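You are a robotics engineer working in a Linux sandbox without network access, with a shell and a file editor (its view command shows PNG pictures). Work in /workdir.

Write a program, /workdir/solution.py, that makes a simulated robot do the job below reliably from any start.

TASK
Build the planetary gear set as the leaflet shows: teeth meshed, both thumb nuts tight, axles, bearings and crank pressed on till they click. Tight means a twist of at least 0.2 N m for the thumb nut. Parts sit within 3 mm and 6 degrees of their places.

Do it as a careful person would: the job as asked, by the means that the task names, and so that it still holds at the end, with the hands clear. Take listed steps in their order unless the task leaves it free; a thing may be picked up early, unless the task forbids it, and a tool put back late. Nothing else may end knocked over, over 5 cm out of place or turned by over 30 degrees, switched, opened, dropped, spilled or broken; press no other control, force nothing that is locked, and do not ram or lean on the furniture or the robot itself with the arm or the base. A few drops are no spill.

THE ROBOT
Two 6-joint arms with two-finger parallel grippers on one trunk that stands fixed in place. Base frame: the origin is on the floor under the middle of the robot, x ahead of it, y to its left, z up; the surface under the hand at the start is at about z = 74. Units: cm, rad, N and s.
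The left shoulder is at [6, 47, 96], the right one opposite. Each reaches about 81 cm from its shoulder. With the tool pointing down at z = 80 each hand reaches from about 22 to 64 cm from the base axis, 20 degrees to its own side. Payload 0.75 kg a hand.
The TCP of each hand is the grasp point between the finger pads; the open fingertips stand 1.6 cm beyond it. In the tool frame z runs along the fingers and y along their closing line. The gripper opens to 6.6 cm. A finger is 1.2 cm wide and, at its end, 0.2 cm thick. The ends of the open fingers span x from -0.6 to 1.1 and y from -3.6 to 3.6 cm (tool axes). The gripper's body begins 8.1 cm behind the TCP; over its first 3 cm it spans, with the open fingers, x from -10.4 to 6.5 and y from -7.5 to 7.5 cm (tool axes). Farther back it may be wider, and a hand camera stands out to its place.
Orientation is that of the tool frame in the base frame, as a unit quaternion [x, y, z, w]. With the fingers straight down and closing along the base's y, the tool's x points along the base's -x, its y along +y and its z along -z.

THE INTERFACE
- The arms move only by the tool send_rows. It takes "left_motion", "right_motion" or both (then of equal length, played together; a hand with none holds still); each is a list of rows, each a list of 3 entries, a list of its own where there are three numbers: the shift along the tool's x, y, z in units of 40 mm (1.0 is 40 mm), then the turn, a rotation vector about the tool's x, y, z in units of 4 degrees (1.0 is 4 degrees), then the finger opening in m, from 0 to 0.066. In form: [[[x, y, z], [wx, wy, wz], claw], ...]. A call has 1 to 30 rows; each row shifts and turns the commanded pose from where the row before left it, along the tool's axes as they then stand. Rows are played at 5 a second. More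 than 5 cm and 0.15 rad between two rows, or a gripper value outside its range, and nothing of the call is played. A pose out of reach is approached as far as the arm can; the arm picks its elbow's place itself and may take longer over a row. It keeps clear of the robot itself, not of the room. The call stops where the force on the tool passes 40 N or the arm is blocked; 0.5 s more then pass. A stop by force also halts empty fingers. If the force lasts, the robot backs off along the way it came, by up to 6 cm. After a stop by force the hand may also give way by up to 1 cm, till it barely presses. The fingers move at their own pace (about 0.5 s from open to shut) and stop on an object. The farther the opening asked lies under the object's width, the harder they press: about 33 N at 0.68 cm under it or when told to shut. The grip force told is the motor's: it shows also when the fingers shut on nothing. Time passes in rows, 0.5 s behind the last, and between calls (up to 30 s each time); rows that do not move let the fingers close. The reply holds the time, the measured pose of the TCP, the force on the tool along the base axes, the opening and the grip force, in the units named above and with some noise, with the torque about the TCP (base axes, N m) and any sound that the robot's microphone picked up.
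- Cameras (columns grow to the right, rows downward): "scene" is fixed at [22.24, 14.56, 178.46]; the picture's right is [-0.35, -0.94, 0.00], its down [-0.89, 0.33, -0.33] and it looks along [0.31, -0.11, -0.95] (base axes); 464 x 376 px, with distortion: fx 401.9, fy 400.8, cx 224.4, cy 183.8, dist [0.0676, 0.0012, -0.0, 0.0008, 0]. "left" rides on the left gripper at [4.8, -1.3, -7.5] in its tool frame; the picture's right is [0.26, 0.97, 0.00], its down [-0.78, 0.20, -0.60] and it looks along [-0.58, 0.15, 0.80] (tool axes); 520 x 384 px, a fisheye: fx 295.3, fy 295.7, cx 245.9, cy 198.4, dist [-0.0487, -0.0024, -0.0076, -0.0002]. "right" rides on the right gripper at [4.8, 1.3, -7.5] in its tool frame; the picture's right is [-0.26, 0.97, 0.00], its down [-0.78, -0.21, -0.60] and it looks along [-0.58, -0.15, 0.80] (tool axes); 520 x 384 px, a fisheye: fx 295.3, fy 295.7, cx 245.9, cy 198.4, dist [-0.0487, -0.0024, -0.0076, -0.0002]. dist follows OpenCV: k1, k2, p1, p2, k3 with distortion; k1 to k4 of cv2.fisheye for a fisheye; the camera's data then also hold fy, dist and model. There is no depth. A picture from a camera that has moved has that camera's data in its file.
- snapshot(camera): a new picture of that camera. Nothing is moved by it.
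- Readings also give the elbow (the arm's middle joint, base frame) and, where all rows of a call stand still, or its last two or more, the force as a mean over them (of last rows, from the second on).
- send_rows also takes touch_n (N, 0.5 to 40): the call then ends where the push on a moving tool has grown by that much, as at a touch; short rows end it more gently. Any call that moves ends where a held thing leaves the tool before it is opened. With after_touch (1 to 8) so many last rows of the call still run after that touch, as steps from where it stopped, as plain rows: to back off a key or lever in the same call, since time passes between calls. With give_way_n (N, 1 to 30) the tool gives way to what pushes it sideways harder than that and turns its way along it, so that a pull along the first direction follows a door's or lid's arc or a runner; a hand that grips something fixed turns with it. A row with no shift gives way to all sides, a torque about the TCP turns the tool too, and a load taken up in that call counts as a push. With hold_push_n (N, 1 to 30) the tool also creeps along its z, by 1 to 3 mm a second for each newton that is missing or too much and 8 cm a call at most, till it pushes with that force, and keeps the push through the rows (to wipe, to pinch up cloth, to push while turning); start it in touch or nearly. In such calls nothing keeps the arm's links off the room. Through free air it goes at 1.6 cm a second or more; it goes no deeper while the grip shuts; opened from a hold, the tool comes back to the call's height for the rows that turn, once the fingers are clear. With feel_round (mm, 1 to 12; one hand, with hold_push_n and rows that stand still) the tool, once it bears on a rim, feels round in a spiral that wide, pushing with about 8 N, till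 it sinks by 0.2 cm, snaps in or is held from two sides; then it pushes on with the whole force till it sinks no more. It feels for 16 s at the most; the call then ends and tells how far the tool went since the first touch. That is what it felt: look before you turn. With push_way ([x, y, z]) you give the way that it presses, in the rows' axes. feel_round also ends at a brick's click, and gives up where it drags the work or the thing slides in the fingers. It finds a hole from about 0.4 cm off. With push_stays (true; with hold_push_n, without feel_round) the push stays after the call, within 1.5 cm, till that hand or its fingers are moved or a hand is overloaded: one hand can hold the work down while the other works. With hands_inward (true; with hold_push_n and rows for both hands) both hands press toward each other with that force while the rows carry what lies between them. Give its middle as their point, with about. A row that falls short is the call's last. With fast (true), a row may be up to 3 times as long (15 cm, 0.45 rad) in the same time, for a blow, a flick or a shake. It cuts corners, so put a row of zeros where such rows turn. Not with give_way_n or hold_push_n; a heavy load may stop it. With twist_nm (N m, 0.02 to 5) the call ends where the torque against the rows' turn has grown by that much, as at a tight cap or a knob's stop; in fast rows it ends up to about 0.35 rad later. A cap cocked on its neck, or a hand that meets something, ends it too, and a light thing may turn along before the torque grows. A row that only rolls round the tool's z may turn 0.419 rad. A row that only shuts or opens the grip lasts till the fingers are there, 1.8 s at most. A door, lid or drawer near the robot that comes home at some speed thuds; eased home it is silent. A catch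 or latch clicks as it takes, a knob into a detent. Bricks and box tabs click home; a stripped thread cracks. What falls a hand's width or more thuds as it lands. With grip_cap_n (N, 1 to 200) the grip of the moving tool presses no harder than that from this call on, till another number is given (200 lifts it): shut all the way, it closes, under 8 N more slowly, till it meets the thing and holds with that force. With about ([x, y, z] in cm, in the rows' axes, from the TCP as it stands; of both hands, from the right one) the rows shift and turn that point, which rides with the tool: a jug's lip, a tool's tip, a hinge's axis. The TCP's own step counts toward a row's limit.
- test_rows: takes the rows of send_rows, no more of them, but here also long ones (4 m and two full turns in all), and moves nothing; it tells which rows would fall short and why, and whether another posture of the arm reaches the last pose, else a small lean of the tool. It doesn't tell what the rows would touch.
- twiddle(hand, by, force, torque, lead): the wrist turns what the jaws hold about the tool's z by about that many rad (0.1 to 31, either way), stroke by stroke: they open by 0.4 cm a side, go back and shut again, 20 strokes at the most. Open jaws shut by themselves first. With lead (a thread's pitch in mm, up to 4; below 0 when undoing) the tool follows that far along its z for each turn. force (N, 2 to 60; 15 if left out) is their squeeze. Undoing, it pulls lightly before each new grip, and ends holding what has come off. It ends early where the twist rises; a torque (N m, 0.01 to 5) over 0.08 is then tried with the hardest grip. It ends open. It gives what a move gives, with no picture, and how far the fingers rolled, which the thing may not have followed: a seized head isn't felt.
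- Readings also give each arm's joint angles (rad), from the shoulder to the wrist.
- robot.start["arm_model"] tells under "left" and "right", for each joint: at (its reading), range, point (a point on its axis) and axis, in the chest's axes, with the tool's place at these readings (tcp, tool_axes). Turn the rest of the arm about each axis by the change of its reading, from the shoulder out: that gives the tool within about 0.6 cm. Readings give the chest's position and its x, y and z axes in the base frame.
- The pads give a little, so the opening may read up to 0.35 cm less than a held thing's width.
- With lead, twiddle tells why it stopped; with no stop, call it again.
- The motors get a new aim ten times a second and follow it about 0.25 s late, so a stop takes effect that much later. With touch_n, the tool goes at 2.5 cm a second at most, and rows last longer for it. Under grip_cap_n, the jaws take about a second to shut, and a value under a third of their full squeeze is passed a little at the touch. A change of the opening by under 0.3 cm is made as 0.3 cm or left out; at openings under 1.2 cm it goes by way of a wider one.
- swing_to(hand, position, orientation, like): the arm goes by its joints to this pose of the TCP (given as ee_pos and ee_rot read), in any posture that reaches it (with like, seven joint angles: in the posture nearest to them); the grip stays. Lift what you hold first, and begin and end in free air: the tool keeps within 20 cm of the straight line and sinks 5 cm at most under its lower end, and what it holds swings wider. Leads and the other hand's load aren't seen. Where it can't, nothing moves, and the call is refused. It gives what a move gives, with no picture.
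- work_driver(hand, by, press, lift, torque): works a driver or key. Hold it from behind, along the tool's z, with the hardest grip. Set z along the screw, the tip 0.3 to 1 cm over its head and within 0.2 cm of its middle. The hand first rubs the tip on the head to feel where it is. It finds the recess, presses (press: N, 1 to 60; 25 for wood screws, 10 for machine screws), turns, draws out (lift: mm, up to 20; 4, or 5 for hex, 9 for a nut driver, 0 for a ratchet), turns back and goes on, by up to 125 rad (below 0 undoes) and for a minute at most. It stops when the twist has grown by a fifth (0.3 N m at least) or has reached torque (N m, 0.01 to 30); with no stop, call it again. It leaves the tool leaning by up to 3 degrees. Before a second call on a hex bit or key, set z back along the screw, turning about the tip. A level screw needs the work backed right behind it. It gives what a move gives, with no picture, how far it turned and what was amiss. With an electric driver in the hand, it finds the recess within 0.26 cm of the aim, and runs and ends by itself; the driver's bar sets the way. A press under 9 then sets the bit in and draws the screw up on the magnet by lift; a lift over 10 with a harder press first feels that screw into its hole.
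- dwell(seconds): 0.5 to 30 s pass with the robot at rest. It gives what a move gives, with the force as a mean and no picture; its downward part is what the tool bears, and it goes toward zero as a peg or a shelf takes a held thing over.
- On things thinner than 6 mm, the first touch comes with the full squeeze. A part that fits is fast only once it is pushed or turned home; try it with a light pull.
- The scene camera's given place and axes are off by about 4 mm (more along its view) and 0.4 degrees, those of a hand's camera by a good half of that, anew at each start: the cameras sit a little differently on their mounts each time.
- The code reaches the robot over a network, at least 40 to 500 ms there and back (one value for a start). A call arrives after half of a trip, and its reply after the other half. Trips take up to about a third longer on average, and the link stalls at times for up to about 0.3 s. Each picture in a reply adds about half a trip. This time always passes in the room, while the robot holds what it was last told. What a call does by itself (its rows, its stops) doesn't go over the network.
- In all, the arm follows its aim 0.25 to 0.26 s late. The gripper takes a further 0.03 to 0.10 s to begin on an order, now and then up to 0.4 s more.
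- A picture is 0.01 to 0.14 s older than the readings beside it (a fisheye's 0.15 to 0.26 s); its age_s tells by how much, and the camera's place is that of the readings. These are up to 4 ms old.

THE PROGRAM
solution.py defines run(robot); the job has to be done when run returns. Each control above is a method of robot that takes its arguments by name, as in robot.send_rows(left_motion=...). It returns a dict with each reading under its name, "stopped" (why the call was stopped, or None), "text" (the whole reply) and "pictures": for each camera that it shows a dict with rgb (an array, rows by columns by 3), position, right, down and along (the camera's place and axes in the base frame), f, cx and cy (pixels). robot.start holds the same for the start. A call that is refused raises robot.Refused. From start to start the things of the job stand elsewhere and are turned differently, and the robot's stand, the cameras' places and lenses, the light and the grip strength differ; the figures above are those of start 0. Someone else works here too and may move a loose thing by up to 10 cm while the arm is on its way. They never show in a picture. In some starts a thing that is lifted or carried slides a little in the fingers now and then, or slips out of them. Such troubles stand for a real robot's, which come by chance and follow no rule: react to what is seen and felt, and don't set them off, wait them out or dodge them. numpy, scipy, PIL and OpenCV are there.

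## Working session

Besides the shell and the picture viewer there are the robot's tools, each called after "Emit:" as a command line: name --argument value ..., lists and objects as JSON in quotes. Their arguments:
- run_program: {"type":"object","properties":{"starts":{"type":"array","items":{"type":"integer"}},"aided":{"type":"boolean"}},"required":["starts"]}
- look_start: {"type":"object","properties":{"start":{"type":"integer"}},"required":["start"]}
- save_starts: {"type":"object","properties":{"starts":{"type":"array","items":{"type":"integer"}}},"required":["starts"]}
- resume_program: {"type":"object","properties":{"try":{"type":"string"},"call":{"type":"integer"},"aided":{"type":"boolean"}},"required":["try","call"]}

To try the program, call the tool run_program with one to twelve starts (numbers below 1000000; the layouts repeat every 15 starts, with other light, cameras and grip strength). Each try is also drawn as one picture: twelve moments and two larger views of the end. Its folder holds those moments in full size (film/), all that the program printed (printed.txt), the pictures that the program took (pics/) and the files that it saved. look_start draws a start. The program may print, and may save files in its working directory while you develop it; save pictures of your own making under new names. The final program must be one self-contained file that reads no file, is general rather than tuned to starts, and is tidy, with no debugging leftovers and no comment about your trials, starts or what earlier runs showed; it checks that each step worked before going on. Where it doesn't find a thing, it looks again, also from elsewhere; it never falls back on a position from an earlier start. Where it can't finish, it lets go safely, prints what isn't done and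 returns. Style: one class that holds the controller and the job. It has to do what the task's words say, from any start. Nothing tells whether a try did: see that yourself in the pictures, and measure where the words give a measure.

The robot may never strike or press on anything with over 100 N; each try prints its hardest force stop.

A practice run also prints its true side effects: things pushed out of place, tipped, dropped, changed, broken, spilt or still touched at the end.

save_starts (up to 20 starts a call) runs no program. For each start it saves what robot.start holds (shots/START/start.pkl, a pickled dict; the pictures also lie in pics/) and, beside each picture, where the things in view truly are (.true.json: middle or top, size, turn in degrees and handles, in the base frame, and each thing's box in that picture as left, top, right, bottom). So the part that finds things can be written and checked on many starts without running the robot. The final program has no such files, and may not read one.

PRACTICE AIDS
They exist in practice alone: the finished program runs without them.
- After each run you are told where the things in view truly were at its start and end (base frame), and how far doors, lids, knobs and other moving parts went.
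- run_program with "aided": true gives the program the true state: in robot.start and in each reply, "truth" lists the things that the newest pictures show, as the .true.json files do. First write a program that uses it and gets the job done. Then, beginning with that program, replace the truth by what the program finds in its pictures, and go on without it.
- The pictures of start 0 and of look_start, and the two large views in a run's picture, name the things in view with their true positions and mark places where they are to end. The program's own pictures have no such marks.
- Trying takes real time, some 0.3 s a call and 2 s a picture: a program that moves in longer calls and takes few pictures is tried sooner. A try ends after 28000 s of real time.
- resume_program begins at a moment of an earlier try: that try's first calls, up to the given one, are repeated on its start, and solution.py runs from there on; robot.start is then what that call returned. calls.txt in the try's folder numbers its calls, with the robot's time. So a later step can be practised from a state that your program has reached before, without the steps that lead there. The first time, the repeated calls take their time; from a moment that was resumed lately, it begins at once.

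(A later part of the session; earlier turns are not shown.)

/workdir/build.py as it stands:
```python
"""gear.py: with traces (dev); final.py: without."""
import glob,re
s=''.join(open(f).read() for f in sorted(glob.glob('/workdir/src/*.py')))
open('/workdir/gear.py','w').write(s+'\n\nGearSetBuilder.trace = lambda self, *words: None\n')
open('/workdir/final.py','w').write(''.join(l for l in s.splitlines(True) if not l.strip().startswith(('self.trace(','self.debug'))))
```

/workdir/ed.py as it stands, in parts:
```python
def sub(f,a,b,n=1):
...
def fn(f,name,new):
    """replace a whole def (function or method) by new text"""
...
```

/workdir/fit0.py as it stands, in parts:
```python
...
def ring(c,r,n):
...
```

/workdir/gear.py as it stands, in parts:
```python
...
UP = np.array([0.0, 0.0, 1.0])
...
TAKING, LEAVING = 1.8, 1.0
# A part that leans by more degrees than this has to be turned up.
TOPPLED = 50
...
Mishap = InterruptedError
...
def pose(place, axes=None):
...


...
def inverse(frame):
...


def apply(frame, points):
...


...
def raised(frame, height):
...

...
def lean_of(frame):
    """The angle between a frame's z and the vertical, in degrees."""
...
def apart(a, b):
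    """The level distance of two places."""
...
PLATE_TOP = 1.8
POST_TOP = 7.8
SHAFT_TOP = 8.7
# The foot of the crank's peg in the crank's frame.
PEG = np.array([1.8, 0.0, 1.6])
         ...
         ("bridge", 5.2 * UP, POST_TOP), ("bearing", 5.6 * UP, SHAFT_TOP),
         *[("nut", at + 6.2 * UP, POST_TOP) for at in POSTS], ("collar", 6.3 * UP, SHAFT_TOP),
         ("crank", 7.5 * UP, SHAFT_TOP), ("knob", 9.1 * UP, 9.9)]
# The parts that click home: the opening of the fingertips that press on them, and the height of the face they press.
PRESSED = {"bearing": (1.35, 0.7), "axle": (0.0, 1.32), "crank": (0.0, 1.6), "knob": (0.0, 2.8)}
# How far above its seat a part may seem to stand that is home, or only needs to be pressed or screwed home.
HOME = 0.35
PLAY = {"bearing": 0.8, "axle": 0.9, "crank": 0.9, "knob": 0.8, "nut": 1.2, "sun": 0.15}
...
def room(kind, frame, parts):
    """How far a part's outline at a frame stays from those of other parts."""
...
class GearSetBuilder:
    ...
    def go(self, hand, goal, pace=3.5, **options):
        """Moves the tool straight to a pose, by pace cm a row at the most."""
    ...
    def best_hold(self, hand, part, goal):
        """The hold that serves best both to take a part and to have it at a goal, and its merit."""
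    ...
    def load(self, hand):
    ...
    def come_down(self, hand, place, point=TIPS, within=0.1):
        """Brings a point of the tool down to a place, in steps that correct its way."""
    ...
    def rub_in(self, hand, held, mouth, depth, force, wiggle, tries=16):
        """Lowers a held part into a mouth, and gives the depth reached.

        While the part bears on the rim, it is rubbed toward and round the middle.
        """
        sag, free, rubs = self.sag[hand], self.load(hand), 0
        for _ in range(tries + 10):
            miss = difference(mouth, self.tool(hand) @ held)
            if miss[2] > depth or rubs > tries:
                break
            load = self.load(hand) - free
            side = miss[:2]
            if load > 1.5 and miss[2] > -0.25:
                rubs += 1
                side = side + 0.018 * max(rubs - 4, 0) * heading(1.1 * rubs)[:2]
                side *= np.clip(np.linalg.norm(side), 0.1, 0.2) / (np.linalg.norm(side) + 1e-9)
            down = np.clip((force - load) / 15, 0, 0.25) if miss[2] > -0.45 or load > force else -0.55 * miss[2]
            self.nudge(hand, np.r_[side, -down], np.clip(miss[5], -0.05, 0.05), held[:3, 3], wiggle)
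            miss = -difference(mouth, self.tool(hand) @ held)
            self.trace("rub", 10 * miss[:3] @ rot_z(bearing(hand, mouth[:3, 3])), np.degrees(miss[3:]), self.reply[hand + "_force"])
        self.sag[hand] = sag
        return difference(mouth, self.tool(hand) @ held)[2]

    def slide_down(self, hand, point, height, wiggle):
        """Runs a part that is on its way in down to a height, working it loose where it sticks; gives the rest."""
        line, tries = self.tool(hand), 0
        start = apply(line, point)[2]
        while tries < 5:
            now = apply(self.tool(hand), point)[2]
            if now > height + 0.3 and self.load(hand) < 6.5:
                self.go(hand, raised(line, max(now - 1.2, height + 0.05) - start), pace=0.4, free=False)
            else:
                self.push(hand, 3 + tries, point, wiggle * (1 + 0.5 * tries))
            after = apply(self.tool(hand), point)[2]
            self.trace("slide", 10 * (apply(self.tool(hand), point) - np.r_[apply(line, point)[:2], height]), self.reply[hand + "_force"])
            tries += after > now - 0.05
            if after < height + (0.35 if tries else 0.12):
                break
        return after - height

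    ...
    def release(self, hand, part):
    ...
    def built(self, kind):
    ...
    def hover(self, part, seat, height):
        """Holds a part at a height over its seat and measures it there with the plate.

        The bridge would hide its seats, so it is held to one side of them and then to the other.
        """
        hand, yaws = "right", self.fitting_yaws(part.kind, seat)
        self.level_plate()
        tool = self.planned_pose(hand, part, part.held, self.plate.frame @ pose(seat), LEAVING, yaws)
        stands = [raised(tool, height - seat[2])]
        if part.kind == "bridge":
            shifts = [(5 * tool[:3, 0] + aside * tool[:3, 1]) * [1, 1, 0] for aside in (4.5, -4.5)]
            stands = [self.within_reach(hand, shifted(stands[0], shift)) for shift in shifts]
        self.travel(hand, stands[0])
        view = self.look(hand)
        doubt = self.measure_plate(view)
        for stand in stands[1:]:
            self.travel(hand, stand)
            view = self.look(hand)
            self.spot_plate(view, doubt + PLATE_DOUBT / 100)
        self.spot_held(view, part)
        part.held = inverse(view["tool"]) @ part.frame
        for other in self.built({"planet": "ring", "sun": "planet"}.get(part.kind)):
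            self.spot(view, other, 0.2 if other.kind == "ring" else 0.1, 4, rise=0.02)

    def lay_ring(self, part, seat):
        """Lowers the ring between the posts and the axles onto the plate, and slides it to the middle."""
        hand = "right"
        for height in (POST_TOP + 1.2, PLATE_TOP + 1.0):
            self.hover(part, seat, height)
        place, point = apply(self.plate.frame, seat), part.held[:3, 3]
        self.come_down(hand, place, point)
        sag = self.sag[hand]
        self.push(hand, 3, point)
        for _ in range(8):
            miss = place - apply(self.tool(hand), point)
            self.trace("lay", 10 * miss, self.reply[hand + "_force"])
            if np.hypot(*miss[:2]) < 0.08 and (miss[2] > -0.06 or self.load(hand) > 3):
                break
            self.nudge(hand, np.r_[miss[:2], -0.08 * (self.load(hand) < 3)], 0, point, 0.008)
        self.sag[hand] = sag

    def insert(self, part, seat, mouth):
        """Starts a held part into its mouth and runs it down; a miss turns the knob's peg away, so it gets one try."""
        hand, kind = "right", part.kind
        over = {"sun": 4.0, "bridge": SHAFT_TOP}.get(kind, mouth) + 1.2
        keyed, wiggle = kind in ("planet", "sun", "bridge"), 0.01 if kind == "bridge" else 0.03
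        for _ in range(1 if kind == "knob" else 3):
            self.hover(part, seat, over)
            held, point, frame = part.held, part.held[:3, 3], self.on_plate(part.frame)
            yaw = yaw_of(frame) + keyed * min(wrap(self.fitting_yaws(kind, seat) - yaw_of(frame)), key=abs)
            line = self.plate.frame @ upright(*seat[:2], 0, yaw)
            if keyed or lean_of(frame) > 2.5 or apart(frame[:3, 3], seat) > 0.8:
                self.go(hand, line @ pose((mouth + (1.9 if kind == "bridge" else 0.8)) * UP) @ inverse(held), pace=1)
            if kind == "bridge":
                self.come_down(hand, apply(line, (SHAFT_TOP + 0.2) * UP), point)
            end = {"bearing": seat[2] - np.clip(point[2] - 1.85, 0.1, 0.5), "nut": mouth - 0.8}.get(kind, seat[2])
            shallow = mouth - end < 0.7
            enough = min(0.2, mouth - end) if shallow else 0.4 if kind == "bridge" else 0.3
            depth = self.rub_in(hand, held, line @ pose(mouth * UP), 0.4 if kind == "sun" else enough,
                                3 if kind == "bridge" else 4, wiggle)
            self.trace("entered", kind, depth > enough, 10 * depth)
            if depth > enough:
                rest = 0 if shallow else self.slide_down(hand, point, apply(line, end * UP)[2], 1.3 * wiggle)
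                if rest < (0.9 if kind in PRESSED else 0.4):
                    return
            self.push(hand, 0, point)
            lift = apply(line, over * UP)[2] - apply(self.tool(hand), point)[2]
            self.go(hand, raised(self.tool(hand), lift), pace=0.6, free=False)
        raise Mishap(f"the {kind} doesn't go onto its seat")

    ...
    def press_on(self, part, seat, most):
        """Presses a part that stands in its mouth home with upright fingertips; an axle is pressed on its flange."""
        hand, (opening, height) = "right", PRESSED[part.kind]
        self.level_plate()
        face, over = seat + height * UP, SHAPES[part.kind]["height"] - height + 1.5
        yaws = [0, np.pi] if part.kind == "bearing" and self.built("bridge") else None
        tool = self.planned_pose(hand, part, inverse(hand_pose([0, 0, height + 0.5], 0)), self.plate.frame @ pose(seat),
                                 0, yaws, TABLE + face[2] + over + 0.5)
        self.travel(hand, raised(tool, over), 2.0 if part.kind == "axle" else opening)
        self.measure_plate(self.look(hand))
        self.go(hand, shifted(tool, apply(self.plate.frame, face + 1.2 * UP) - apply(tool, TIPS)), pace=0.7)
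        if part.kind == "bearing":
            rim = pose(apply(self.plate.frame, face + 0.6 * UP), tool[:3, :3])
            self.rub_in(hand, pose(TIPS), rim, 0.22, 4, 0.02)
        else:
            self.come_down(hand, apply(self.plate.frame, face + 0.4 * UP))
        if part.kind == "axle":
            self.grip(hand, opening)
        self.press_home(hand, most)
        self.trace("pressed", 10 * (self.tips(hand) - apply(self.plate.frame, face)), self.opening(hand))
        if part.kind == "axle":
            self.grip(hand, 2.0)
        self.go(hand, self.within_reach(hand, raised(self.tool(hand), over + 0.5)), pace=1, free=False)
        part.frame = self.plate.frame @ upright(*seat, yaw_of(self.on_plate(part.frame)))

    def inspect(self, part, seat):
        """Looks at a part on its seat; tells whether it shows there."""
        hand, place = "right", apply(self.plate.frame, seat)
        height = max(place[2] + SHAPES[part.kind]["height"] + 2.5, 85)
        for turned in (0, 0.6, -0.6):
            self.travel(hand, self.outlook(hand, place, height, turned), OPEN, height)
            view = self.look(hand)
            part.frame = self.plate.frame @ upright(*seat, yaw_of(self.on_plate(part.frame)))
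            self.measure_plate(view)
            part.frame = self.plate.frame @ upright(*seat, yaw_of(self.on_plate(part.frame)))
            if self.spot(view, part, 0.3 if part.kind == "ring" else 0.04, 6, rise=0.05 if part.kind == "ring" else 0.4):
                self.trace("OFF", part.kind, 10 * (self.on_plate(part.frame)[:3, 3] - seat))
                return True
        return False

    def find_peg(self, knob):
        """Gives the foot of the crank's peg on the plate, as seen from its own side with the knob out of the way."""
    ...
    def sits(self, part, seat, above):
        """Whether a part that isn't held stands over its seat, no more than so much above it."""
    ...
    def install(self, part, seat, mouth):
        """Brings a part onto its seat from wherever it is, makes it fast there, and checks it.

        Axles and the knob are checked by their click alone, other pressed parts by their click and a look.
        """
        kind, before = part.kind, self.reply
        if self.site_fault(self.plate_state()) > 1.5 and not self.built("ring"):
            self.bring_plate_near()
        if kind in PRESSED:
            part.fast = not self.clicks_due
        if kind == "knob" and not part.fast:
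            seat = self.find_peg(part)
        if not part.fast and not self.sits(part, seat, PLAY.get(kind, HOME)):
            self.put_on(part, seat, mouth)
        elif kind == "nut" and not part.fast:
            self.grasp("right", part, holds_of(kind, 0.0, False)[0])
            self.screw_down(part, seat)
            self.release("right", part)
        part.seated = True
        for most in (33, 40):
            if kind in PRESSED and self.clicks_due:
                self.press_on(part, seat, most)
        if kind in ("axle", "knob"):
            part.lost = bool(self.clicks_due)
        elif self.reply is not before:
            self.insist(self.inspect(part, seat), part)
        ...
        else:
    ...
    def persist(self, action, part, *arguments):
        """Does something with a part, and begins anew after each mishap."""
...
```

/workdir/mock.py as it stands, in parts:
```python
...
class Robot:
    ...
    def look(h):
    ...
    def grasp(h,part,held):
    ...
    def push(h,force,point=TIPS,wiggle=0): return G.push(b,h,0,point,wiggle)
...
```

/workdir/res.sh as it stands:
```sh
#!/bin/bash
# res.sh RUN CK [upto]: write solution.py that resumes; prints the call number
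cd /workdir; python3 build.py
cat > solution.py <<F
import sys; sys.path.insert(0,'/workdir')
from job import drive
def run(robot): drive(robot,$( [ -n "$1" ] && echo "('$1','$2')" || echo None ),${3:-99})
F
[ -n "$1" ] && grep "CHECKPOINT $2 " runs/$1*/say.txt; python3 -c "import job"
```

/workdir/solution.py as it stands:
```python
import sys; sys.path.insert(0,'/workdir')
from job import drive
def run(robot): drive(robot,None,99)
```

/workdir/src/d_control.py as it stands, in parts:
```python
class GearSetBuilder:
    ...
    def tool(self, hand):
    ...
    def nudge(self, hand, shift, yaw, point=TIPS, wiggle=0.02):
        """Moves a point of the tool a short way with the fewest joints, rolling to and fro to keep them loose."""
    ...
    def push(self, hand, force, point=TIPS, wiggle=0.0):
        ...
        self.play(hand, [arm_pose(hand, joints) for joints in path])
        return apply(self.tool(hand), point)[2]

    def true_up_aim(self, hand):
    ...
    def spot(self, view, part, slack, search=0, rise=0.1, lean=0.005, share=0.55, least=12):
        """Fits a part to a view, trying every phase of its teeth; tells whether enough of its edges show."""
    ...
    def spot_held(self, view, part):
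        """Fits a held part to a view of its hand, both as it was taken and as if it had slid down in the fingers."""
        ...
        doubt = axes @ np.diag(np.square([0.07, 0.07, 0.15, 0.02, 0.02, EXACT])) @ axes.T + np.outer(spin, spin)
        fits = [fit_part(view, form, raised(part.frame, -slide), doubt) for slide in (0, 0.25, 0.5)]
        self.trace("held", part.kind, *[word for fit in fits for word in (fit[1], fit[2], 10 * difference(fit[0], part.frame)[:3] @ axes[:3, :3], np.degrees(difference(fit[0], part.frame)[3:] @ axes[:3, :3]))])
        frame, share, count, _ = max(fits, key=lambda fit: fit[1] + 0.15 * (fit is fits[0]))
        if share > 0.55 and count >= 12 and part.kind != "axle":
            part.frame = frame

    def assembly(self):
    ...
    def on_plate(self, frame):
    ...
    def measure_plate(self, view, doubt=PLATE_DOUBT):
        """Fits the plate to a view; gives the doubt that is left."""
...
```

View /workdir/v/b.png

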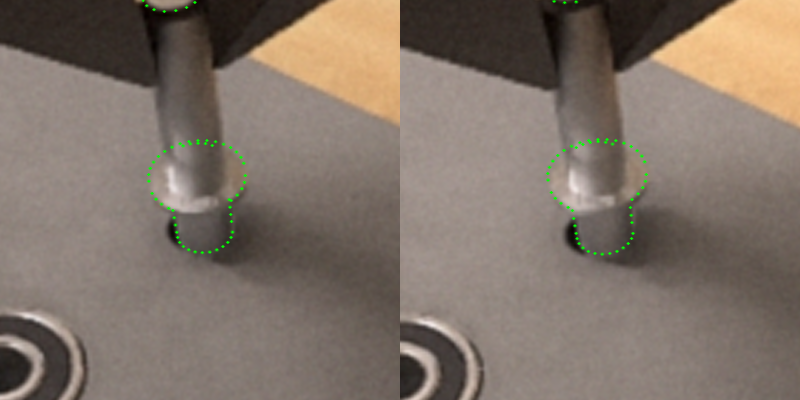

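```bash
cd /workdir; cp -r src src_043; cat ed.py; cat > /tmp/e.py <<'E'
import sys; sys.path.insert(0,'/workdir')
from ed import *
sub('d','''for slide in (0, 0.25, 0.5)]''','''for slide in np.arange(0, 1.3, 0.25)]''')
sub('d','''for fit in fits for word in''','''for fit in (fits[0], max(fits, key=lambda fit: fit[1])) for word in''')
sub('d','''        if share > 0.55 and count >= 12 and part.kind != "axle":
            part.frame = frame
''','''        if share > 0.55 and count >= 12 and part.kind != "axle":
            part.frame, part.held = frame, inverse(view["tool"]) @ frame
''')
sub('g','''        part.held = inverse(view["tool"]) @ part.frame
        for other in self.built({''','''        for other in self.built({''')
fn('g','lay_ring','''    def lay_ring(self, ring, seat):
        """Lowers the ring between the posts and the axles onto the plate."""
        for height in (POST_TOP + 1.2, PLATE_TOP + 1.0):
            self.hover(ring, seat, height)
        self.come_down("right", apply(self.plate.frame, seat), ring.held[:3, 3])
        self.push("right", 3, ring.held[:3, 3])
        self.slide_ring(ring, seat)

    def slide_ring(self, ring, seat):
        """Slides the held ring over the plate to its middle."""
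        hand, place, point = "right", apply(self.plate.frame, seat), ring.held[:3, 3]
        sag = self.sag[hand]
        for _ in range(8):
            miss = place - apply(self.tool(hand), point)
            self.trace("lay", 10 * miss, self.reply[hand + "_force"])
            if np.hypot(*miss[:2]) < 0.08 and (miss[2] > -0.06 or self.load(hand) > 3):
                break
            self.nudge(hand, np.r_[miss[:2], -0.08 * (miss[2] < -0.06 and self.load(hand) < 3)], 0, point, 0.008)
        self.sag[hand] = sag

    def centre_ring(self, ring, seat):
        """Takes the ring by its wall where it lies round the axles, and slides it to the middle."""
        hand = "right"
        self.grasp(hand, ring, self.best_hold(hand, ring, ring.frame)[0])
        view = self.look(hand)
        self.measure_plate(view)
        self.spot_held(view, ring)
        self.slide_ring(ring, np.r_[seat[:2], self.on_plate(ring.frame)[2, 3]])
        self.release(hand, ring)

    def ring_shift(self, seat):
        """By how much the ring has shifted toward the axle at a seat, so that it leaves the planet less room."""
        return -self.on_plate(self.built("ring")[0].frame)[:2, 3] @ seat[:2] / np.hypot(*seat[:2])
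''')
sub('g','''        for _ in range(1 if kind == "knob" else 3):
            self.hover(part, seat, over)
''','''        for attempt in range(1 if kind == "knob" else 3):
            self.hover(part, seat, over)
            if kind == "planet" and self.ring_shift(seat) > CRAMPED + 0.06 * (attempt == 0):
                raise Mishap("the ring leaves the planet no room")
''')
sub('g','''            if depth > enough:
                rest =''','''            if kind == "axle" and depth < -0.5:
                part.held = held @ pose(depth * UP)
            if kind == "bridge" and depth > enough:
                self.rub_in(hand, held, line @ pose(THREAD_END * UP), enough, 3, wiggle)
            if depth > enough:
                rest =''')
sub('g','''apply(self.tool(hand), point)[2]
            self.go(hand, raised(self.tool(hand), lift)''','''(self.tool(hand) @ part.held)[2, 3]
            self.go(hand, raised(self.tool(hand), lift)''')
sub('e','''            load = self.load(hand) - free
            side = miss[:2]
''','''            load, side = self.load(hand) - free, miss[:2]
            rubs += 6 * (miss[2] < -0.5 and self.load(hand) > BEARING_ON)
''')
sub('e','''self.load(hand) < 6.5:''','''self.load(hand) < BEARING_ON:''')
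sub('e','''        While the part bears on the rim, it is rubbed toward and round the middle.
''','''        While the part bears on the rim, it is rubbed toward and round the middle; a touch well above soon ends it.
''')
sub('a','''# A part that leans by more''','''# The upward force (N) that is surely more than the joints' friction.
BEARING_ON = 6.5
# A part that leans by more''')
sub('b','''POST_TOP = 7.8
''','''POST_TOP = 7.8
THREAD_END = 6.2
''')
sub('b','''at + 6.2 * UP, POST_TOP''','''at + THREAD_END * UP, POST_TOP''')
sub('b','''# The parts that click home: the opening of the fingertips that press on them, and the height of the face they press.
PRESSED = {"bearing": (1.35, 0.7), "axle": (0.0, 1.32), "crank": (0.0, 1.6), "knob": (0.0, 2.8)}
''','''# The parts that click home.
PRESSED = ("bearing", "axle", "crank", "knob")
# The fingertips' opening and the face's height for pressing on a part; through a planet, its axle is pressed.
FACES = {"bearing": (1.35, 0.7), "axle": (0.0, 1.32), "planet": (1.2, 2.6), "crank": (0.0, 1.6), "knob": (0.0, 2.8)}
# The ring's shift toward an axle that leaves a planet too little room.
CRAMPED = 0.14
''')
sub('g','''"right", PRESSED[part.kind]''','''"right", FACES[part.kind]''')
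sub('g','''            if self.spot(view, part, 0.3 if part.kind == "ring" else 0.04, 6, rise=0.05 if part.kind == "ring" else 0.4):
''','''            slack, rise = (0.3, 0.05) if part.kind == "ring" else (0.04, 0.4)
            if self.spot(view, part, slack, 6, rise, share=0.42 if part.kind == "sun" else 0.55):
''')
fn('g','sits','''    def sits(self, part, seat, above, aside=0.4):
        """Whether a part that isn't held stands over its seat, no more than so much above it and aside."""
        frame = self.on_plate(part.frame)
        return (part is not self.carried and lean_of(frame) < 10 and frame[2, 3] < seat[2] + above
                and apart(frame[:3, 3], seat) < aside)
''')
sub('g','''        if kind == "knob" and not part.fast:
            seat = self.find_peg(part)
        if not part.fast and not self.sits(part, seat, PLAY.get(kind, HOME)):
''','''        if kind == "knob" and not part.fast:
            seat = self.find_peg(part)
        if kind == "planet" and self.ring_shift(seat) > CRAMPED:
            self.persist(self.install, self.built("ring")[0], PLATE_TOP * UP, PLATE_TOP)
        if kind == "ring" and self.sits(part, seat, HOME, 1.0):
            self.centre_ring(part, seat)
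        elif not part.fast and not self.sits(part, seat, PLAY.get(kind, HOME)):
''')
sub('g','''            if kind in PRESSED and self.clicks_due:
                self.press_on''','''            if kind in FACES and self.clicks_due:
                self.press_on''')
sub('g','''        if kind in PRESSED:
            home = not self.clicks_due
        else:
            home = part.fast and self.sits(part, seat, HOME) if kind == "nut" else self.sits(part, seat, PLAY.get(kind, HOME))
        if not home:
''','''        home = {"nut": part.fast and self.sits(part, seat, HOME), "ring": self.sits(part, seat, HOME, 0.18)}.get(
            kind, kind in PRESSED or self.sits(part, seat, PLAY.get(kind, HOME)))
        if not home or (kind in FACES and self.clicks_due):
''')
E
python3 /tmp/e.py; python3 build.py; python3 mock.py 043_start34 043_start32
```

```text
def sub(f,a,b,n=1):
    f='/workdir/src/'+{'a':'a_head','b':'b_shapes','c':'c_vision','d':'d_control','e':'e_hand','f':'f_site','g':'g_job','h':'h_top'}[f]+'.py'
    s=open(f).read(); assert s.count(a)>=1,(f,a); assert n!=1 or s.count(a)==1,('many',a); open(f,'w').write(s.replace(a,b))
def fn(f,name,new):
    """replace a whole def (function or method) by new text"""
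    import re
    f='/workdir/src/'+{'a':'a_head','b':'b_shapes','c':'c_vision','d':'d_control','e':'e_hand','f':'f_site','g':'g_job','h':'h_top'}[f]+'.py'
    s=open(f).read(); m=re.search(r'^( *)def '+name+r'\(',s,re.M); ind=m.group(1); L=s[m.start():].split('\n'); k=1
    while k<len(L) and (not L[k].strip() or L[k].startswith(ind+' ')): k+=1
    while not L[k-1].strip(): k-=1
    open(f,'w').write(s[:m.start()]+new.strip('\n')+'\n'+'\n'.join(L[k:]))
043_start34 19 ok 770 j5 0.30 16s be12 ax24 ax16 ax28 ax28 pl12 pl16 pl12 pl16 pl12 pl16 pl12 pl16 be16 []
043_start32 19 ok 677 j5 0.43 10s ax12 ax16 ri32 sl24 br36 []
```

```bash
cd /workdir; ./res.sh 043_start34 8 15; cat solution.py
```

```text
CHECKPOINT 8 684
import sys; sys.path.insert(0,'/workdir')
from job import drive
def run(robot): drive(robot,('043_start34','8'),15)
```

Emit:
resume_program --try "043_start34" --call 684

```text
start 34: the program ran to its end; ended at 1771 s after 365 calls; force stops 0; side effects: none; picture: runs/044_start34/film.png
truly, at the start (base frame, cm): gear set base middle [62.6, -7.3, 77.9], turned -72.0 degrees; planet gear middle [46.7, 24.9, 75.3], turned -102.0 degrees; planet gear middle [46.6, 35.0, 75.3], turned -56.0 degrees; planet gear middle [57.9, 24.9, 75.3], turned -68.0 degrees; planet gear middle [57.8, 33.1, 75.3], turned -70.0 degrees; ring gear middle [51.6, 13.7, 74.7], turned -94.0 degrees; sun gear middle [62.0, -30.4, 78.5], turned -65.0 degrees; bridge bar middle [67.8, 17.8, 74.5], turned -101.0 degrees; spacer sleeve middle [51.8, -25.3, 75.7], turned -102.0 degrees; spacer sleeve middle [54.5, -33.5, 75.7], turned -120.0 degrees; shaft collar middle [44.5, -32.4, 74.5], turned -103.0 degrees; planet axle middle [65.6, -27.1,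 76.3], turned -65.0 degrees; planet axle middle [67.3, -30.9, 76.3], turned -65.0 degrees; planet axle middle [69.1, -34.7, 76.3], turned -65.0 degrees; planet axle middle [70.9, -38.6, 76.3], turned -65.0 degrees; ball bearing middle [64.6, -35.9, 76.5], turned -65.0 degrees
truly, at the end (base frame, cm): gear set base middle [51.6, -17.9, 77.9], turned -66.0 degrees; planet gear middle [53.1, -21.2, 77.2], turned -178.0 degrees; planet gear middle [54.9, -16.4, 77.2], turned -89.0 degrees; planet gear middle [50.1, -14.6, 77.2], turned -117.0 degrees; planet gear middle [48.3, -19.3, 77.2], turned -117.0 degrees; ring gear middle [51.6, -17.9, 76.5], turned -93.0 degrees; sun gear middle [51.6, -17.9, 79.0], turned -15.0 degrees; bridge bar middle [51.7, -17.9, 79.7], turned 114.0 degrees; spacer sleeve middle [48.4, -10.6, 77.5], turned -85.0 degrees; spacer sleeve middle [54.9, -25.2, 77.5], turned -113.0 degrees; shaft collar middle [44.5, -32.4, 74.5], turned -103.0 degrees; thumb nut middle [59.8, -45.3, 74.7], turned -135.0 degrees; ball bearing middle [51.7, -17.9, 80.0], turned -35.0 degrees; thumb nut middle [42.7, -26.0, 74.7], turned -82.0 degrees; crank wheel middle [47.9, -43.4, 75.2], turned -63.0 degrees; crank grip middle [42.1, -35.7, 75.4], turned -81.0 degrees
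Trying again: the ring isn't home.
DONE 1049 788
```

```bash
cd /workdir; cut -c1-150 runs/044_start34/say.txt | grep -v "spot plate" | head -150
```

```text
===== 9 planet 684 0
    spot ring 0.79 181 [-0.1  0.   0. ] [ 0.1  0.1 -0.3] 
    spot ring 0.79 130 [-0.2 -0.3 -0.3] [ 0.2 -0.3  0.2] 
    gripped ring [ 1.7  0.9 -0.8] 1.27 0.0 
    held ring 0.72 88 [0.6 0.3 0.3] [ 0.2 -0.2 -0.2] 0.72 87 [0.6 0.2 0.4] [ 0.3 -0.4  0. ] 
    lay [-2.2 -0.8  0.1] [-2.9 -2.3  2.7] 
    lay [-0.2  0.8  0.4] [-1.2 -0.6  2.6] 
    lay [-1.1  0.5  0.5] [ 0.9 -0.3  3.9] 
    lay [0.6 1.6 1. ] [-1.3 -1.7  1.6] 
    lay [-0.2  0.4  0.8] [-1.  -1.   5.9] 
    spot ring 0.8 212 [2.  0.5 0.5] [-0.2  0.1 -0.4] 
    OFF ring [0.3 2.  0.5] 
    MISHAP the ring isn't home 
    spot ring 0.72 140 [-0.4 -0.3  0.3] [ 0.   0.3 -0. ] 
    spot ring 0.77 81 [ 1.  -0.2 -0.2] [ 0.2 -0.  -0.1] 
    gripped ring [-0.7 -0.5  0.5] 1.3 0.0 
    held ring 0.76 68 [ 0.2 -0.3 -0.5] [0.7 0.7 0.1] 0.76 68 [ 0.2 -0.3 -0.5] [0.7 0.7 0.1] 
    lay [-1.9 -1.3 -0.1] [-1.  -0.4  3.1] 
    lay [ 0.7 -0.3  0.5] [-1.2 -1.   3.3] 
    spot ring 0.79 207 [-0.1  0.8  0.9] [-0.2  0.1 10.1] 
    OFF ring [-0.8  0.2  0.9] 
    fetch planet -inf 
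    pass planet 7.01 
    spot planet 0.93 91 [-0.3  0.9 -0.6] [-0.  -0.4  0.4] 
    spot planet 0.92 80 [ 0.8  0.1 -1. ] [-0.  -0.3 -0.5] 
    gripped planet [ 1.5 -0.1 -0.8] 1.62 12.0 
    fetch planet 7.02 
    spot planet 0.88 82 [-0.3 -0.2 -0.3] [-0.  -0.1 28.8] 
    spot planet 0.93 80 [ 0.9  0.5 -1. ] [-0.  -0.1  0.4] 
    gripped planet [ 0.1  0.4 -0.3] 1.57 16.0 
    phases [6.1] 
    held planet 0.71 46 [-0.5  0.1 -0.8] [-0.5 -2.6 -1.5] 0.71 46 [-0.5  0.1 -0.8] [-0.5 -2.6 -1.5] 
    spot ring 0.82 115 [0.3 0.2 0.3] [-0.  -0.5  0.1] 
    phases [6.3] 
    rub [2.8 0.1 3.1] [-0.1 -0.1 -0.3] [-1.9 -2.2  1. ] 
    rub [0.  1.1 2. ] [-0.5  0.5  0.7] [-1.5 -1.6  0.8] 
    rub [ 1.4 -0.4  0.3] [-0.3  0.5 -0.4] [-1.5 -1.1  1.9] 
    rub [ 0.5 -0.  -0.1] [-0.5  0.7  0.3] [-1.1 -1.   2.5] 
    rub [ 0.4  0.6 -1.4] [-0.4  0.9 -0.3] [1.  0.2 0.5] 
    rub [ 0.6  0.1 -3.1] [-0.5  0.8  0. ] [-0.4 -0.6  1.5] 
    entered planet True 3.12 
    slide [ 0.5  0.2 17.1] [-6.1 -4.8 11.5] 
    slide [ 0.1  0.3 16.8] [-6.5 -4.6  8.1] 
    slide [-0.2  0.1 16.3] [-4.8 -2.2  8.2] 
    slide [-0.5 -0.1 15.9] [-1.1 -1.3  8.9] 
    slide [-0.6 -0.3 15.1] [-2.8 -3.3  9. ] 
    slide [-1.1 -0.4 14.2] [-2.9 -1.5  7.9] 
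    slide [-1.2 -0.2 12.5] [-1.4 -1.6  7. ] 
    slide [-1.5 -0.4 10.8] [-1.8 -0.2  6.8] 
    slide [-1.7 -0.7  6.7] [0.9 1.2 4. ] 
    slide [-0.7 -0.3  0.8] [-1.3 -0.3  3.2] 
    spot planet 0.59 55 [ 0.2 -0.1  2.9] [ 0.2 -0.1  0.2] 
    OFF planet [0.2 0.2 2.9] 
CHECKPOINT 9 795
===== 10 sun 795 186
    fetch sun 7.38 
    spot sun 0.83 73 [-4.7 -2.4 -0.2] [-0.   0.  -0.9] 
    spot sun 0.77 58 [ 0.3  0.1 -0.5] [0.1 0.  0.2] 
    gripped sun [-0.7 -0.7 -0.3] 1.65 8.0 
    phases [ -9.5   8.6 -14.4   7.1] 
    held sun 0.68 36 [ 0.4  0.3 -0.7] [-0.5 -1.4  0.1] 0.68 34 [-0.   0.   2.2] [-0.2  0.7  0. ] 
    spot planet 0.84 16 [0.4 0.5 0.1] [-0.1 -0.  10.3] 
    spot planet 0.67 78 [0.5 0.5 0. ] [0.  0.  0.3] 
    spot planet 0.75 82 [0.  0.4 0. ] [ 0.1 -0.1 13.6] 
    spot planet 1.0 10 [0.7 0.9 0. ] [-0.   0.  -0.6] 
    phases [8.5 7.5 2.6 7.1] 
    rub [-1.4  0.2  2.2] [-0.5 -0.1  0.4] [-1.2 -0.7 -0.3] 
    rub [-1.2  0.8 -1.6] [-0.5 -0.  -0.3] [-3.4 -1.6  0.1] 
    rub [-0.6 -0.3 -2.6] [-0.4 -0.1 -0. ] [-4.9 -1.5  9.3] 
    rub [-0.4 -0.3 -2.7] [-0.5 -0.3 -0.1] [-5.2 -4.5 11.1] 
    rub [-0.5 -0.3 -2.8] [-0.5 -0.3  0.2] [-4.6 -3.7  7.6] 
    rub [ 0.8  1.1 -2.7] [-0.2 -0.5  0.2] [-4.5 -3.5  6.3] 
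    rub [ 0.6  1.1 -2.8] [-0.3 -0.5 -0.1] [-0.4 -0.3  1.2] 
    rub [ 0.5  0.9 -4.3] [-0.3 -0.6 -0.3] [-2.4 -1.1  2.1] 
    entered sun True 4.25 
    spot sun 0.66 42 [-0.2 -0.  -0. ] [-0.1  0.1  0.5] 
    OFF sun [-0.1 -0.2 -0. ] 
CHECKPOINT 10 829
===== 11 sleeve 829 254
    fetch sleeve 7.99 
    spot sleeve 0.95 91 [ 1.4  0.8 -0.2] [-0.1 -0.2  0. ] 
    spot sleeve 0.95 91 [ 0.5 -0.3 -0. ] [-0.1 -0.1 -0. ] 
    gripped sleeve [ 0.6  0.5 -0.1] 1.68 0.0 
    held sleeve 0.71 41 [ 0.6 -0.1  0.2] [-0.3  0.5 -0. ] 0.76 44 [ 0.2 -0.3  1.5] [-0.4  1.1 -0. ] 
    rub [-1.3  0.1  4.8] [0.3 0.6 0.2] [0.3 0.7 1.5] 
    rub [-0.9 -0.7  1.2] [0.4 0.6 0.2] [-2.7 -1.3  0.9] 
    rub [-0.6  0.2 -1.9] [ 0.2  0.5 -0.3] [-2.3 -0.9  1.2] 
    rub [-0.8  0.2 -4.3] [0.4 0.7 0.4] [-2.5 -1.1  0.7] 
    entered sleeve True 4.3 
    slide [ 0.3 -0.4 45. ] [2.3 1.  2.6] 
    slide [ 0.6 -0.6 33.4] [ 0.7 -0.3  2.5] 
    slide [ 0.5 -0.5 21.3] [0.9 1.  1.4] 
    slide [ 0.5 -0.5 10. ] [0.6 0.6 1.7] 
    slide [ 0.5 -0.5  0.2] [-0.4 -0.1  0.7] 
    spot sleeve 0.85 82 [ 0.   0.1 -0.2] [ 0.1 -0.2 -0. ] 
    OFF sleeve [-0.1  0.  -0.2] 
CHECKPOINT 11 862
===== 12 sleeve 862 317
    fetch sleeve 7.8 
    spot sleeve 0.97 93 [ 2.   0.8 -0.2] [-0.1 -0.2  0. ] 
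    spot sleeve 0.96 92 [ 0.2 -0.3  0.2] [0. 0. 0.] 
    gripped sleeve [ 0.3  0.4 -0.8] 1.68 0.0 
    held sleeve 0.73 43 [ 0.8 -0.1 -1.2] [ 0.4  0.4 -0. ] 0.75 45 [ 0.4 -0.2 -0.4] [ 0.3  0.6 -0. ] 
    rub [-0.7  0.8  4.4] [-0.3  0.7  0.4] [-1.  -0.9  0.2] 
    rub [-0.4  0.6 -0.8] [-0.5  0.8 -0.3] [-4.6 -4.  -0.8] 
    rub [-0.3  0.4 -3.9] [-0.6  1.   0.1] [-5.8 -4.7 -0.6] 
    entered sleeve True 3.91 
    slide [ 0.3  0.1 42.1] [-2.8 -2.6  2.8] 
    slide [ 0.1  0.4 28.2] [0.6 0.1 1.3] 
    slide [ 1.3  0.3 14.2] [-0.7 -0.2  1.4] 
    slide [1.8 0.5 1.6] [-0.3  0.3  5.7] 
    slide [1.6 0.7 1.5] [-7.2 -5.8  8.2] 
    spot sleeve 0.79 76 [0.  0.1 0.7] [ 0.  -0.1  0. ] 
    OFF sleeve [-0.   0.   0.7] 
CHECKPOINT 12 894
===== 13 bridge 894 390
    fetch bridge -inf 
    pass bridge 0.0 
    spot bridge 1.0 138 [ 1.2  2.8 -0.2] [ 0.  -0.  -0.3] 
    spot bridge 1.0 125 [0.2 0.2 0.3] [-0.  0. -0.] 
    hook [ 0.2 -0.3  0.8] [-3.6  2.6  1.5] 
    draw [66.3 18.3 74.5] [ 6.9 -3.5 -0.4] 
    draw [64.2 19.5 74.4] [ 5.9 -2.3 -1.6] 
    draw [60.5 21.1 74.6] [ 5.7 -3.5 -2.5] 
    draw [56.9 23.1 74.7] [ 4.8 -2.5 -2.2] 
    draw [53.4 24.6 74.8] [ 4.5 -2.3 -1.9] 
    fetch bridge -inf 
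    pass bridge 6.04 
    spot bridge 0.98 119 [ 1.8 -4.  -1.2] [ 0.1 -0.   2.3] 
    spot bridge 0.99 108 [-0.2 -0.8 -0.1] [ 0.  -0.  -0.1] 
    gripped bridge [1.1 0.3 0.3] 3.1 4.0 
    fetch bridge 6.03 
    spot bridge 0.96 92 [-4.3 -2.2  0. ] [-0.   0.1  1.3] 
    spot bridge 0.98 94 [ 0.8  0.2 -0.3] [-0.   0.1 -0.1] 
    gripped bridge [0.8 1.  0.5] 3.1 8.0 
    held bridge 0.52 44 [-0.2  0.   0.4] [-0.3 -0.6  0. ] 0.52 44 [-0.2  0.   0.4] [-0.3 -0.6  0. ] 
    rub [ 1.  -0.4  6.2] [ 0.2 -0.1 -0.3] [-1.5 -1.1  0.1] 
    rub [-1.2 -0.1  1.6] [-0.2  0.5  0.3] [-4.7 -3.1 -0.3] 
    rub [2.2 0.5 1.1] [ 0.2 -0.1 -0.3] [-0.3  0.3  0.6] 
    rub [-1.1  0.5  0.3] [0.  0.5 0.3] [-1.2  0.   2.3] 
    rub [0.8 0.4 0.1] [0.2 0.1 0.1] [-2.1 -0.9  5.8] 
    rub [-0.8  0.6  0. ] [ 0.   0.6 -0.2] [-2.6 -0.8  4.9] 
    rub [1.3 0.  0.1] [ 0.2  0.2 -0. ] [-3.3 -1.5  3.9] 
    rub [0.  0.2 0. ] [0.1 0.6 0. ] [-3.  -1.5  5.2] 
    rub [ 0.2  0.1 -0.1] [0.1 0.5 0. ] [ 1.3  1.2 10.5] 
    rub [-0.9 -0.4 -0.2] [-0.   0.7  0.3] [-2.9 -1.3  3. ] 
    rub [-1.6 -2.2 -6.1] [-0.1  0.6  0.1] [ 0.5 -0.7  1.4] 
    entered bridge True 6.1 
    rub [-1.4 -0.9  5.4] [-0.   0.5  0.1] [-2.5 -3.2  0.6] 
    rub [-1.2 -1.   1.3] [-0.3  0.4  0.1] [-5.5 -4.1  2. ] 
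```

```bash
cd /workdir; cut -c1-150 runs/044_start34/say.txt | grep -v "spot plate" | sed -n '148,200p'
```

```text
    entered bridge True 6.1 
    rub [-1.4 -0.9  5.4] [-0.   0.5  0.1] [-2.5 -3.2  0.6] 
    rub [-1.2 -1.   1.3] [-0.3  0.4  0.1] [-5.5 -4.1  2. ] 
    rub [ 1.3 -0.9  0.1] [ 0.  -0.1  0.2] [-5.1 -5.   2.1] 
    rub [ 0.5 -0.5 -0.2] [-0.1  0.2 -0.2] [-0.9 -2.3  1.9] 
    rub [ 0.7 -0.5 -0.3] [-0.1  0.2 -0.1] [-1.  -3.1  2.5] 
    rub [ 0.8 -0.6 -0.7] [-0.1  0.2 -0.2] [ 0.7 -1.7  3.5] 
    rub [ 0.5 -0.8 -1.5] [-0.1  0.2 -0.2] [-1.7 -3.1  1.9] 
    rub [-0.1 -1.1 -3.5] [-0.3  0.5  0.2] [-1.1 -2.4  0.2] 
    rub [ 0.  -1.  -6.4] [-0.4  0.6  0.1] [-0.1 -2.4  1.7] 
    slide [ 0.2 -0.2  1.3] [-3.1 -3.   1. ] 
    slide [ 1.1 -0.3 -0. ] [2.1 0.9 3.6] 
    spot bridge 0.77 75 [-0.1 -0.1  0.5] [ 0.3  0.1 -0.4] 
    OFF bridge [ 0.1 -0.2  0.5] 
CHECKPOINT 13 998
===== 14 bearing 998 641
    fetch bearing 6.9 
    spot bearing 1.0 56 [-5.4 -0.4  1. ] [ 0.1  0.1 -0. ] 
    spot bearing 1.0 56 [ 0.6 -0.2 -0.9] [ 0.1  0.  -0. ] 
    gripped bearing [ 1.5  0.3 -0.3] 2.02 16.0 
    held bearing 0.86 42 [-1.7  0.2  0.3] [-1.5 -0.8 -0. ] 0.86 42 [-1.7  0.2  0.3] [-1.5 -0.8 -0. ] 
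    rub [-3.3 -0.7  4.4] [ 1.   1.8 -0. ] [-1.9 -0.9  0.1] 
    rub [ 0.4 -0.8  1.1] [ 1.3  1.  -0.2] [-2.4 -1.5  0.7] 
    rub [ 1.3 -0.3 -0.6] [ 1.5  0.8 -0.2] [-2.  -0.7  1.1] 
    rub [-2.5  0.5 -5.5] [0.8 1.8 0.1] [-3.6 -1.6  0.8] 
    entered bearing True 5.47 
    slide [-0.3  0.  10.2] [-0.5 -0.7  0.3] 
    slide [1.  0.8 3.7] [-0.6 -0.2  6.7] 
    slide [1.1 0.8 3.7] [-2.4 -0.4  6.4] 
    slide [1.4 0.8 3.6] [-0.9  0.   6.6] 
    slide [1.5 0.7 3.3] [1.  1.1 7.6] 
    rub [-0.3 -1.4  1.1] [-0.2  0.  -0.2] [-1.9 -0.2  0.8] 
    rub [ 0.1 -0.9 -0.9] [-0.1 -0.   0. ] [-0.3 -0.5  0.8] 
    rub [ 1.1 -0.  -3.6] [ 0.2 -0.2 -0. ] [0.5 0.9 1.7] 
    press 8 80.37 [ 0.7  1.1 10.3] 1 
    press 14 80.36 [-3.1 -1.4 14.6] 1 
    press 20 80.34 [-2.4 -0.6 19.4] 1 
    press 26 80.24 [-3.8 -1.6 21.1] 0 heard: snap
    pressed [2.  0.  0.3] 1.32 
    spot bearing 0.88 49 [-0.1  0.  -0.6] [ 0.1  0.  -0. ] 
    OFF bearing [-0.  -0.1 -0.6] 
CHECKPOINT 14 1047
DONE
```

```bash
cd /workdir; cat build.py; awk 'length>120 {print FILENAME": "FNR": "length}' final.py | wc -l; awk 'length>120 {print FNR": "$0}' final.py; wc final.py
```

```text
"""gear.py: with traces (dev); final.py: without."""
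import glob,re
s=''.join(open(f).read() for f in sorted(glob.glob('/workdir/src/*.py')))
open('/workdir/gear.py','w').write(s+'\n\nGearSetBuilder.trace = lambda self, *words: None\n')
open('/workdir/final.py','w').write(''.join(l for l in s.splitlines(True) if not l.strip().startswith(('self.trace(','self.debug'))))
16
358:     return (np.linalg.norm(np.maximum(beyond, 0), axis=-1) + np.minimum(beyond.max(axis=-1), 0)).T.min(axis=(-1, -2)) - rounding
1105:         tools = [hand_pose(np.r_[place[:2], height] - heading(azimuth) * ((height - place[2]) * np.tan(lean + 0.35) + back),
1129:         doubt = part_doubt(part.frame, slack, rise, lean, 0.1 * slack if part.kind in ("plate", "bridge") else pitch + EXACT)
1159:                 (loose if part.kind in PLAYING else fast).append((SHAPES.get("set " + part.kind, SHAPES[part.kind]), part.frame))
1299:             frames.sort(key=lambda frame: min([99] + [apart(frame[:3, 3], part.frame[:3, 3]) for part in self.loose(kind)]))
1389:                 cost += max(self.strain(hand, tool), self.strain(hand, raised(tool, max(top - apply(tool, TIPS)[2], 0))))
1417:         """The hold in which one hand puts a part at a place from which the other takes it to a goal, and their merit."""
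1437:             return min(room(part.kind, place, self.others(part)), 4.5, *gaps) - 0.03 * apart(place[:3, 3], part.frame[:3, 3])
1440:         places = [upright(x, y) for x in np.arange(self.front + 3.5, 62) for y in np.arange(min(span) - 2, max(span) + 2)
1677:             stages = [shifted(self.tool(hand), share * (end[:3, 3] - spot) * [1, 1, 0]) for share in np.linspace(1, 0, 21)]
1718:         """A free place on which to lay a toppled part so that it can be turned up from there, the hold, and its merit."""
1729:         goal, held, merit = max(((goal, *self.best_hold(hand, part, goal)) for goal in goals), key=lambda option: option[2])
1744:             if merit > 3 or (held is not None and apart(part.frame[:3, 3], SHOULDER["right"]) < apart(part.frame[:3, 3], SHOULDER["left"])):
2061:                 doubt = part_doubt(frame, 0.3, 0.12 + lean, lean, TOOTH_PITCH.get(kind, 0.1 if kind == "bridge" else EXACT))
2068:         """Three views of a place from different sides, with the nearer hand's fingertips as near to a height as may be."""
2100:         self.set_down(hand, part, max(places, key=lambda place: min(self.best_pose(hand, part, part.held, place, LEAVING)[1], 3)))
  2153  13976 113887 final.py
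```

```bash
cd /workdir; sed -n 330,430p src/c_vision.py; cat > lint.py <<'E'
import ast,sys,builtins
src=open('final.py').read(); T=ast.parse(src)
top={n.id for s in T.body if isinstance(s,ast.Assign) for t in s.targets for n in ast.walk(t) if isinstance(n,ast.Name)}
top|={s.name for s in T.body if isinstance(s,(ast.FunctionDef,ast.ClassDef))}
top|={(a.asname or a.name) for s in T.body if isinstance(s,(ast.Import,ast.ImportFrom)) for a in s.names}
loads=[n.id for n in ast.walk(T) if isinstance(n,ast.Name) and isinstance(n.ctx,ast.Load)]
print('unused top',[t for t in top if t not in loads])
attrs=[n.attr for n in ast.walk(T) if isinstance(n,ast.Attribute) and isinstance(n.ctx,ast.Load)]
C=[s for s in T.body if isinstance(s,ast.ClassDef)][0]
meths=[f.name for f in C.body if isinstance(f,ast.FunctionDef)]
print('unused methods',[m for m in meths if m not in attrs],'dups',{m for m in meths if meths.count(m)>1})
stored={n.attr for n in ast.walk(C) if isinstance(n,ast.Attribute) and isinstance(n.ctx,ast.Store) and getattr(n.value,'id','')=='self'}
print('clash',stored&set(meths),'unknown',{n.attr for n in ast.walk(C) if isinstance(n,ast.Attribute) and getattr(n.value,'id','')=='self'}-stored-set(meths))
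for f in [s for s in T.body+C.body if isinstance(s,ast.FunctionDef)]:
    st={n.id for n in ast.walk(f) if isinstance(n,ast.Name) and isinstance(n.ctx,ast.Store)}|{a.arg for n in ast.walk(f) if isinstance(n,ast.arguments) for a in n.args+[x for x in (n.vararg,n.kwarg) if x]}|{n.name for n in ast.walk(f) if isinstance(n,(ast.FunctionDef,ast.ExceptHandler)) and n is not f and n.name}
    ld={n.id for n in ast.walk(f) if isinstance(n,ast.Name) and isinstance(n.ctx,ast.Load)}
    if st-ld-{'_','self'}: print(f.name,'unused',st-ld-{'_','self'})
    if ld-st-top-set(dir(builtins)): print(f.name,'UNDEFINED',ld-st-top-set(dir(builtins)))
    if (st&top): print(f.name,'shadows',st&top)
E
python3 lint.py
```

```text
            return frame, 0.0
        if not last:
            seen, drawn = on_level(view, [pixels.mean(axis=0), cv2.findNonZero(covered).mean(axis=(0, 1))], level)
            frame = shifted(frame, seen - drawn)
    both = np.count_nonzero(covered[pixels[:, 1], pixels[:, 0]])
    return frame, both / (len(pixels) + np.count_nonzero(covered) - both)


def sightings(view, kind, height=TABLE):
    """The (frame, likeness) pairs of all that looks like an upright part with its foot at a height."""
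    form, found = SHAPES[kind], []
    for pixels in blobs(view, form["colour"]):
        spots = on_level(view, pixels[::len(pixels) // 400 + 1], height + form["height"] / 2)[:, :2]
        spread, axes = np.linalg.eigh(np.cov(spots.T))
        x, y = spots.mean(axis=0)
        size = np.sqrt(max(spread[1], 0)) / max(form["radius"], form["height"] / 3)
        if BENCH[0, 0] < x < BENCH[1, 0] and BENCH[0, 1] < y < BENCH[1, 1] and 0.15 < size < 2.0:
            yaw = wrap(np.arctan2(axes[1, 1], axes[0, 1]) + np.pi / 2, np.pi) - np.pi / 2
            found.append(match(view, form, upright(x, y, height, yaw), pixels))
    return sorted(found, key=lambda pair: -pair[1])


def standing_out(view, colour):
    """Marks the pixels that may belong to a part of a colour; a neutral one counts from the ground round it."""
    key = "lit", colour
    if key not in view["maps"]:
        if colour in VIVID:
            lit = colour_map(view, colour) > 0.5 * (VIVID[colour] + COLOURS[colour](0.0, 0.0, 0.0))
        else:
            levels = np.clip(128 + 50 * colour_map(view, colour or "white"), 0, 255).astype(np.uint8)
            compare = cv2.subtract if colour else cv2.absdiff
            lit = (compare(levels, cv2.medianBlur(levels, 81)) > 8) & ~vivid(view)
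        view["maps"][key] = cv2.dilate(lit.astype(np.uint8), np.ones((7, 7), np.uint8))
    return view["maps"][key]


def likely_frames(views, form_at, axes, feet):
    """Of a shape turned by the axes, with its foot at any of many places: the best (score, frame) of each patch."""
    form = form_at(pose(feet[0], axes))
    corners = np.vstack([np.c_[lines[0], np.full(len(lines[0]), z)]
                         for lines, bottom, top in form["solids"] for z in (bottom + 0.1, top - 0.1)])
    core = corners[np.linspace(0, len(corners) - 2, 9).astype(int)] * [0.8, 0.8, 1]
    misses, hits = np.zeros((2, len(feet)))
    for view in views:
        pixels = pixels_of(view, feet + (core @ axes.T)[:, None])
        shown, lit = sample(view["masked"], pixels, 255) == 0, sample(standing_out(view, form["colour"]), pixels) > 0
        misses, hits = misses + (shown & ~lit).sum(axis=0), hits + (shown & lit).sum(axis=0)
    feet = feet[(hits >= 12) & (misses <= 0.15 * hits)]
    patches = np.floor(feet[:, :2] / 4) @ [1000, 1]
    for patch in np.unique(patches):
        mine, scores = feet[patches == patch], []
        for view in views:
            frame = pose(mine.mean(axis=0), axes)
            points, tangents, colours = outline(view, form_at(frame), frame)
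            if len(points):
                normals = edge_pixels(view, inverse(view["eye"]) @ frame, points, tangents)[1][:, None]
                pixels = pixels_of(view, mine + (points @ axes.T)[:, None])
                drop = np.clip(contrast(view, colours, pixels - 2 * normals, pixels + 2 * normals) / 0.2, -0.3, 1)
                scores.append(np.where(sample(view["masked"], pixels, 255) == 0, drop, 0.3))
        if scores:
            scores = np.vstack(scores).mean(axis=0)
            yield scores.max(), pose(mine[np.argmax(scores)], axes)


def fit_views(views, form, frame, doubt):
    """Fits a shape to several views at once; gives the share of its edges that they show there, and its frame."""
    play = np.diag(np.square([0.06] * 3 + [0.004] * 3))
    for view in views:
        frame, _, _, doubt = fit_part(view, form, frame, doubt + play, 0, view["masked"])
    fits = [fit_part(view, form, frame, play, 0, view["masked"]) for view in views]
    found = sorted(share * count / (count + 8) for _, share, count, _ in fits)
    return 0.6 * found[-2] + 0.4 * np.mean(found), frame


def rack_frame(view, sun):
    """The rack's frame, from the sun gear in it and the turn at which steel shows in all its other places, or None."""
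    steel = [[[x, y, z + share * SHAPES[kind]["height"]] for share in (0.35, 0.55, 0.75, 0.95)]
             for kind in ("axle", "bearing") for x, y, z in RACK[kind]]
    frames = [upright(*sun[:2, 3], TABLE, yaw) @ pose(-np.array(RACK["sun"][0]) * [1, 1, 0])
              for yaw in np.radians(np.arange(360))]
    strength = cv2.morphologyEx(colour_map(view, "steel"), cv2.MORPH_TOPHAT, np.ones((31, 31), np.uint8))
    strength = cv2.GaussianBlur(strength * (cv2.dilate(view["blind"], np.ones((13, 13), np.uint8)) == 0), (0, 0), 2)
    scores = sample(strength, pixels_of(view, np.array([apply(frame, steel) for frame in frames])), 0.0)
    scores = np.clip(scores, 0, 0.4).mean(axis=2)
    best = np.argmax(np.sqrt(scores).sum(axis=1))
    return frames[best] if np.count_nonzero(scores[best] > 0.12) >= 5 else None


def table_front(view):
    """How clearly the scene shows the table's front edge, and at which x."""
    xs = np.arange(BENCH[0, 0] - 2, BENCH[0, 0] + 12, 0.25)
    grid = np.stack(np.meshgrid(xs, np.arange(-35.0, 30), [TABLE], indexing="ij"), axis=-1)[:, :, 0]
    colours = np.log(sample(view["rgb"], pixels_of(view, grid)) + 12)
    steps = np.percentile(np.linalg.norm(colours[4:] - colours[:-4], axis=-1), 40, axis=1)
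    return steps.max(), xs[2 + np.argmax(steps)]


unused top ['run']
unused methods ['__init__'] dups set()
clash set() unknown set()
blobs unused {'count'}
grasp unused {'miss'}
find_peg unused {'score'}
```

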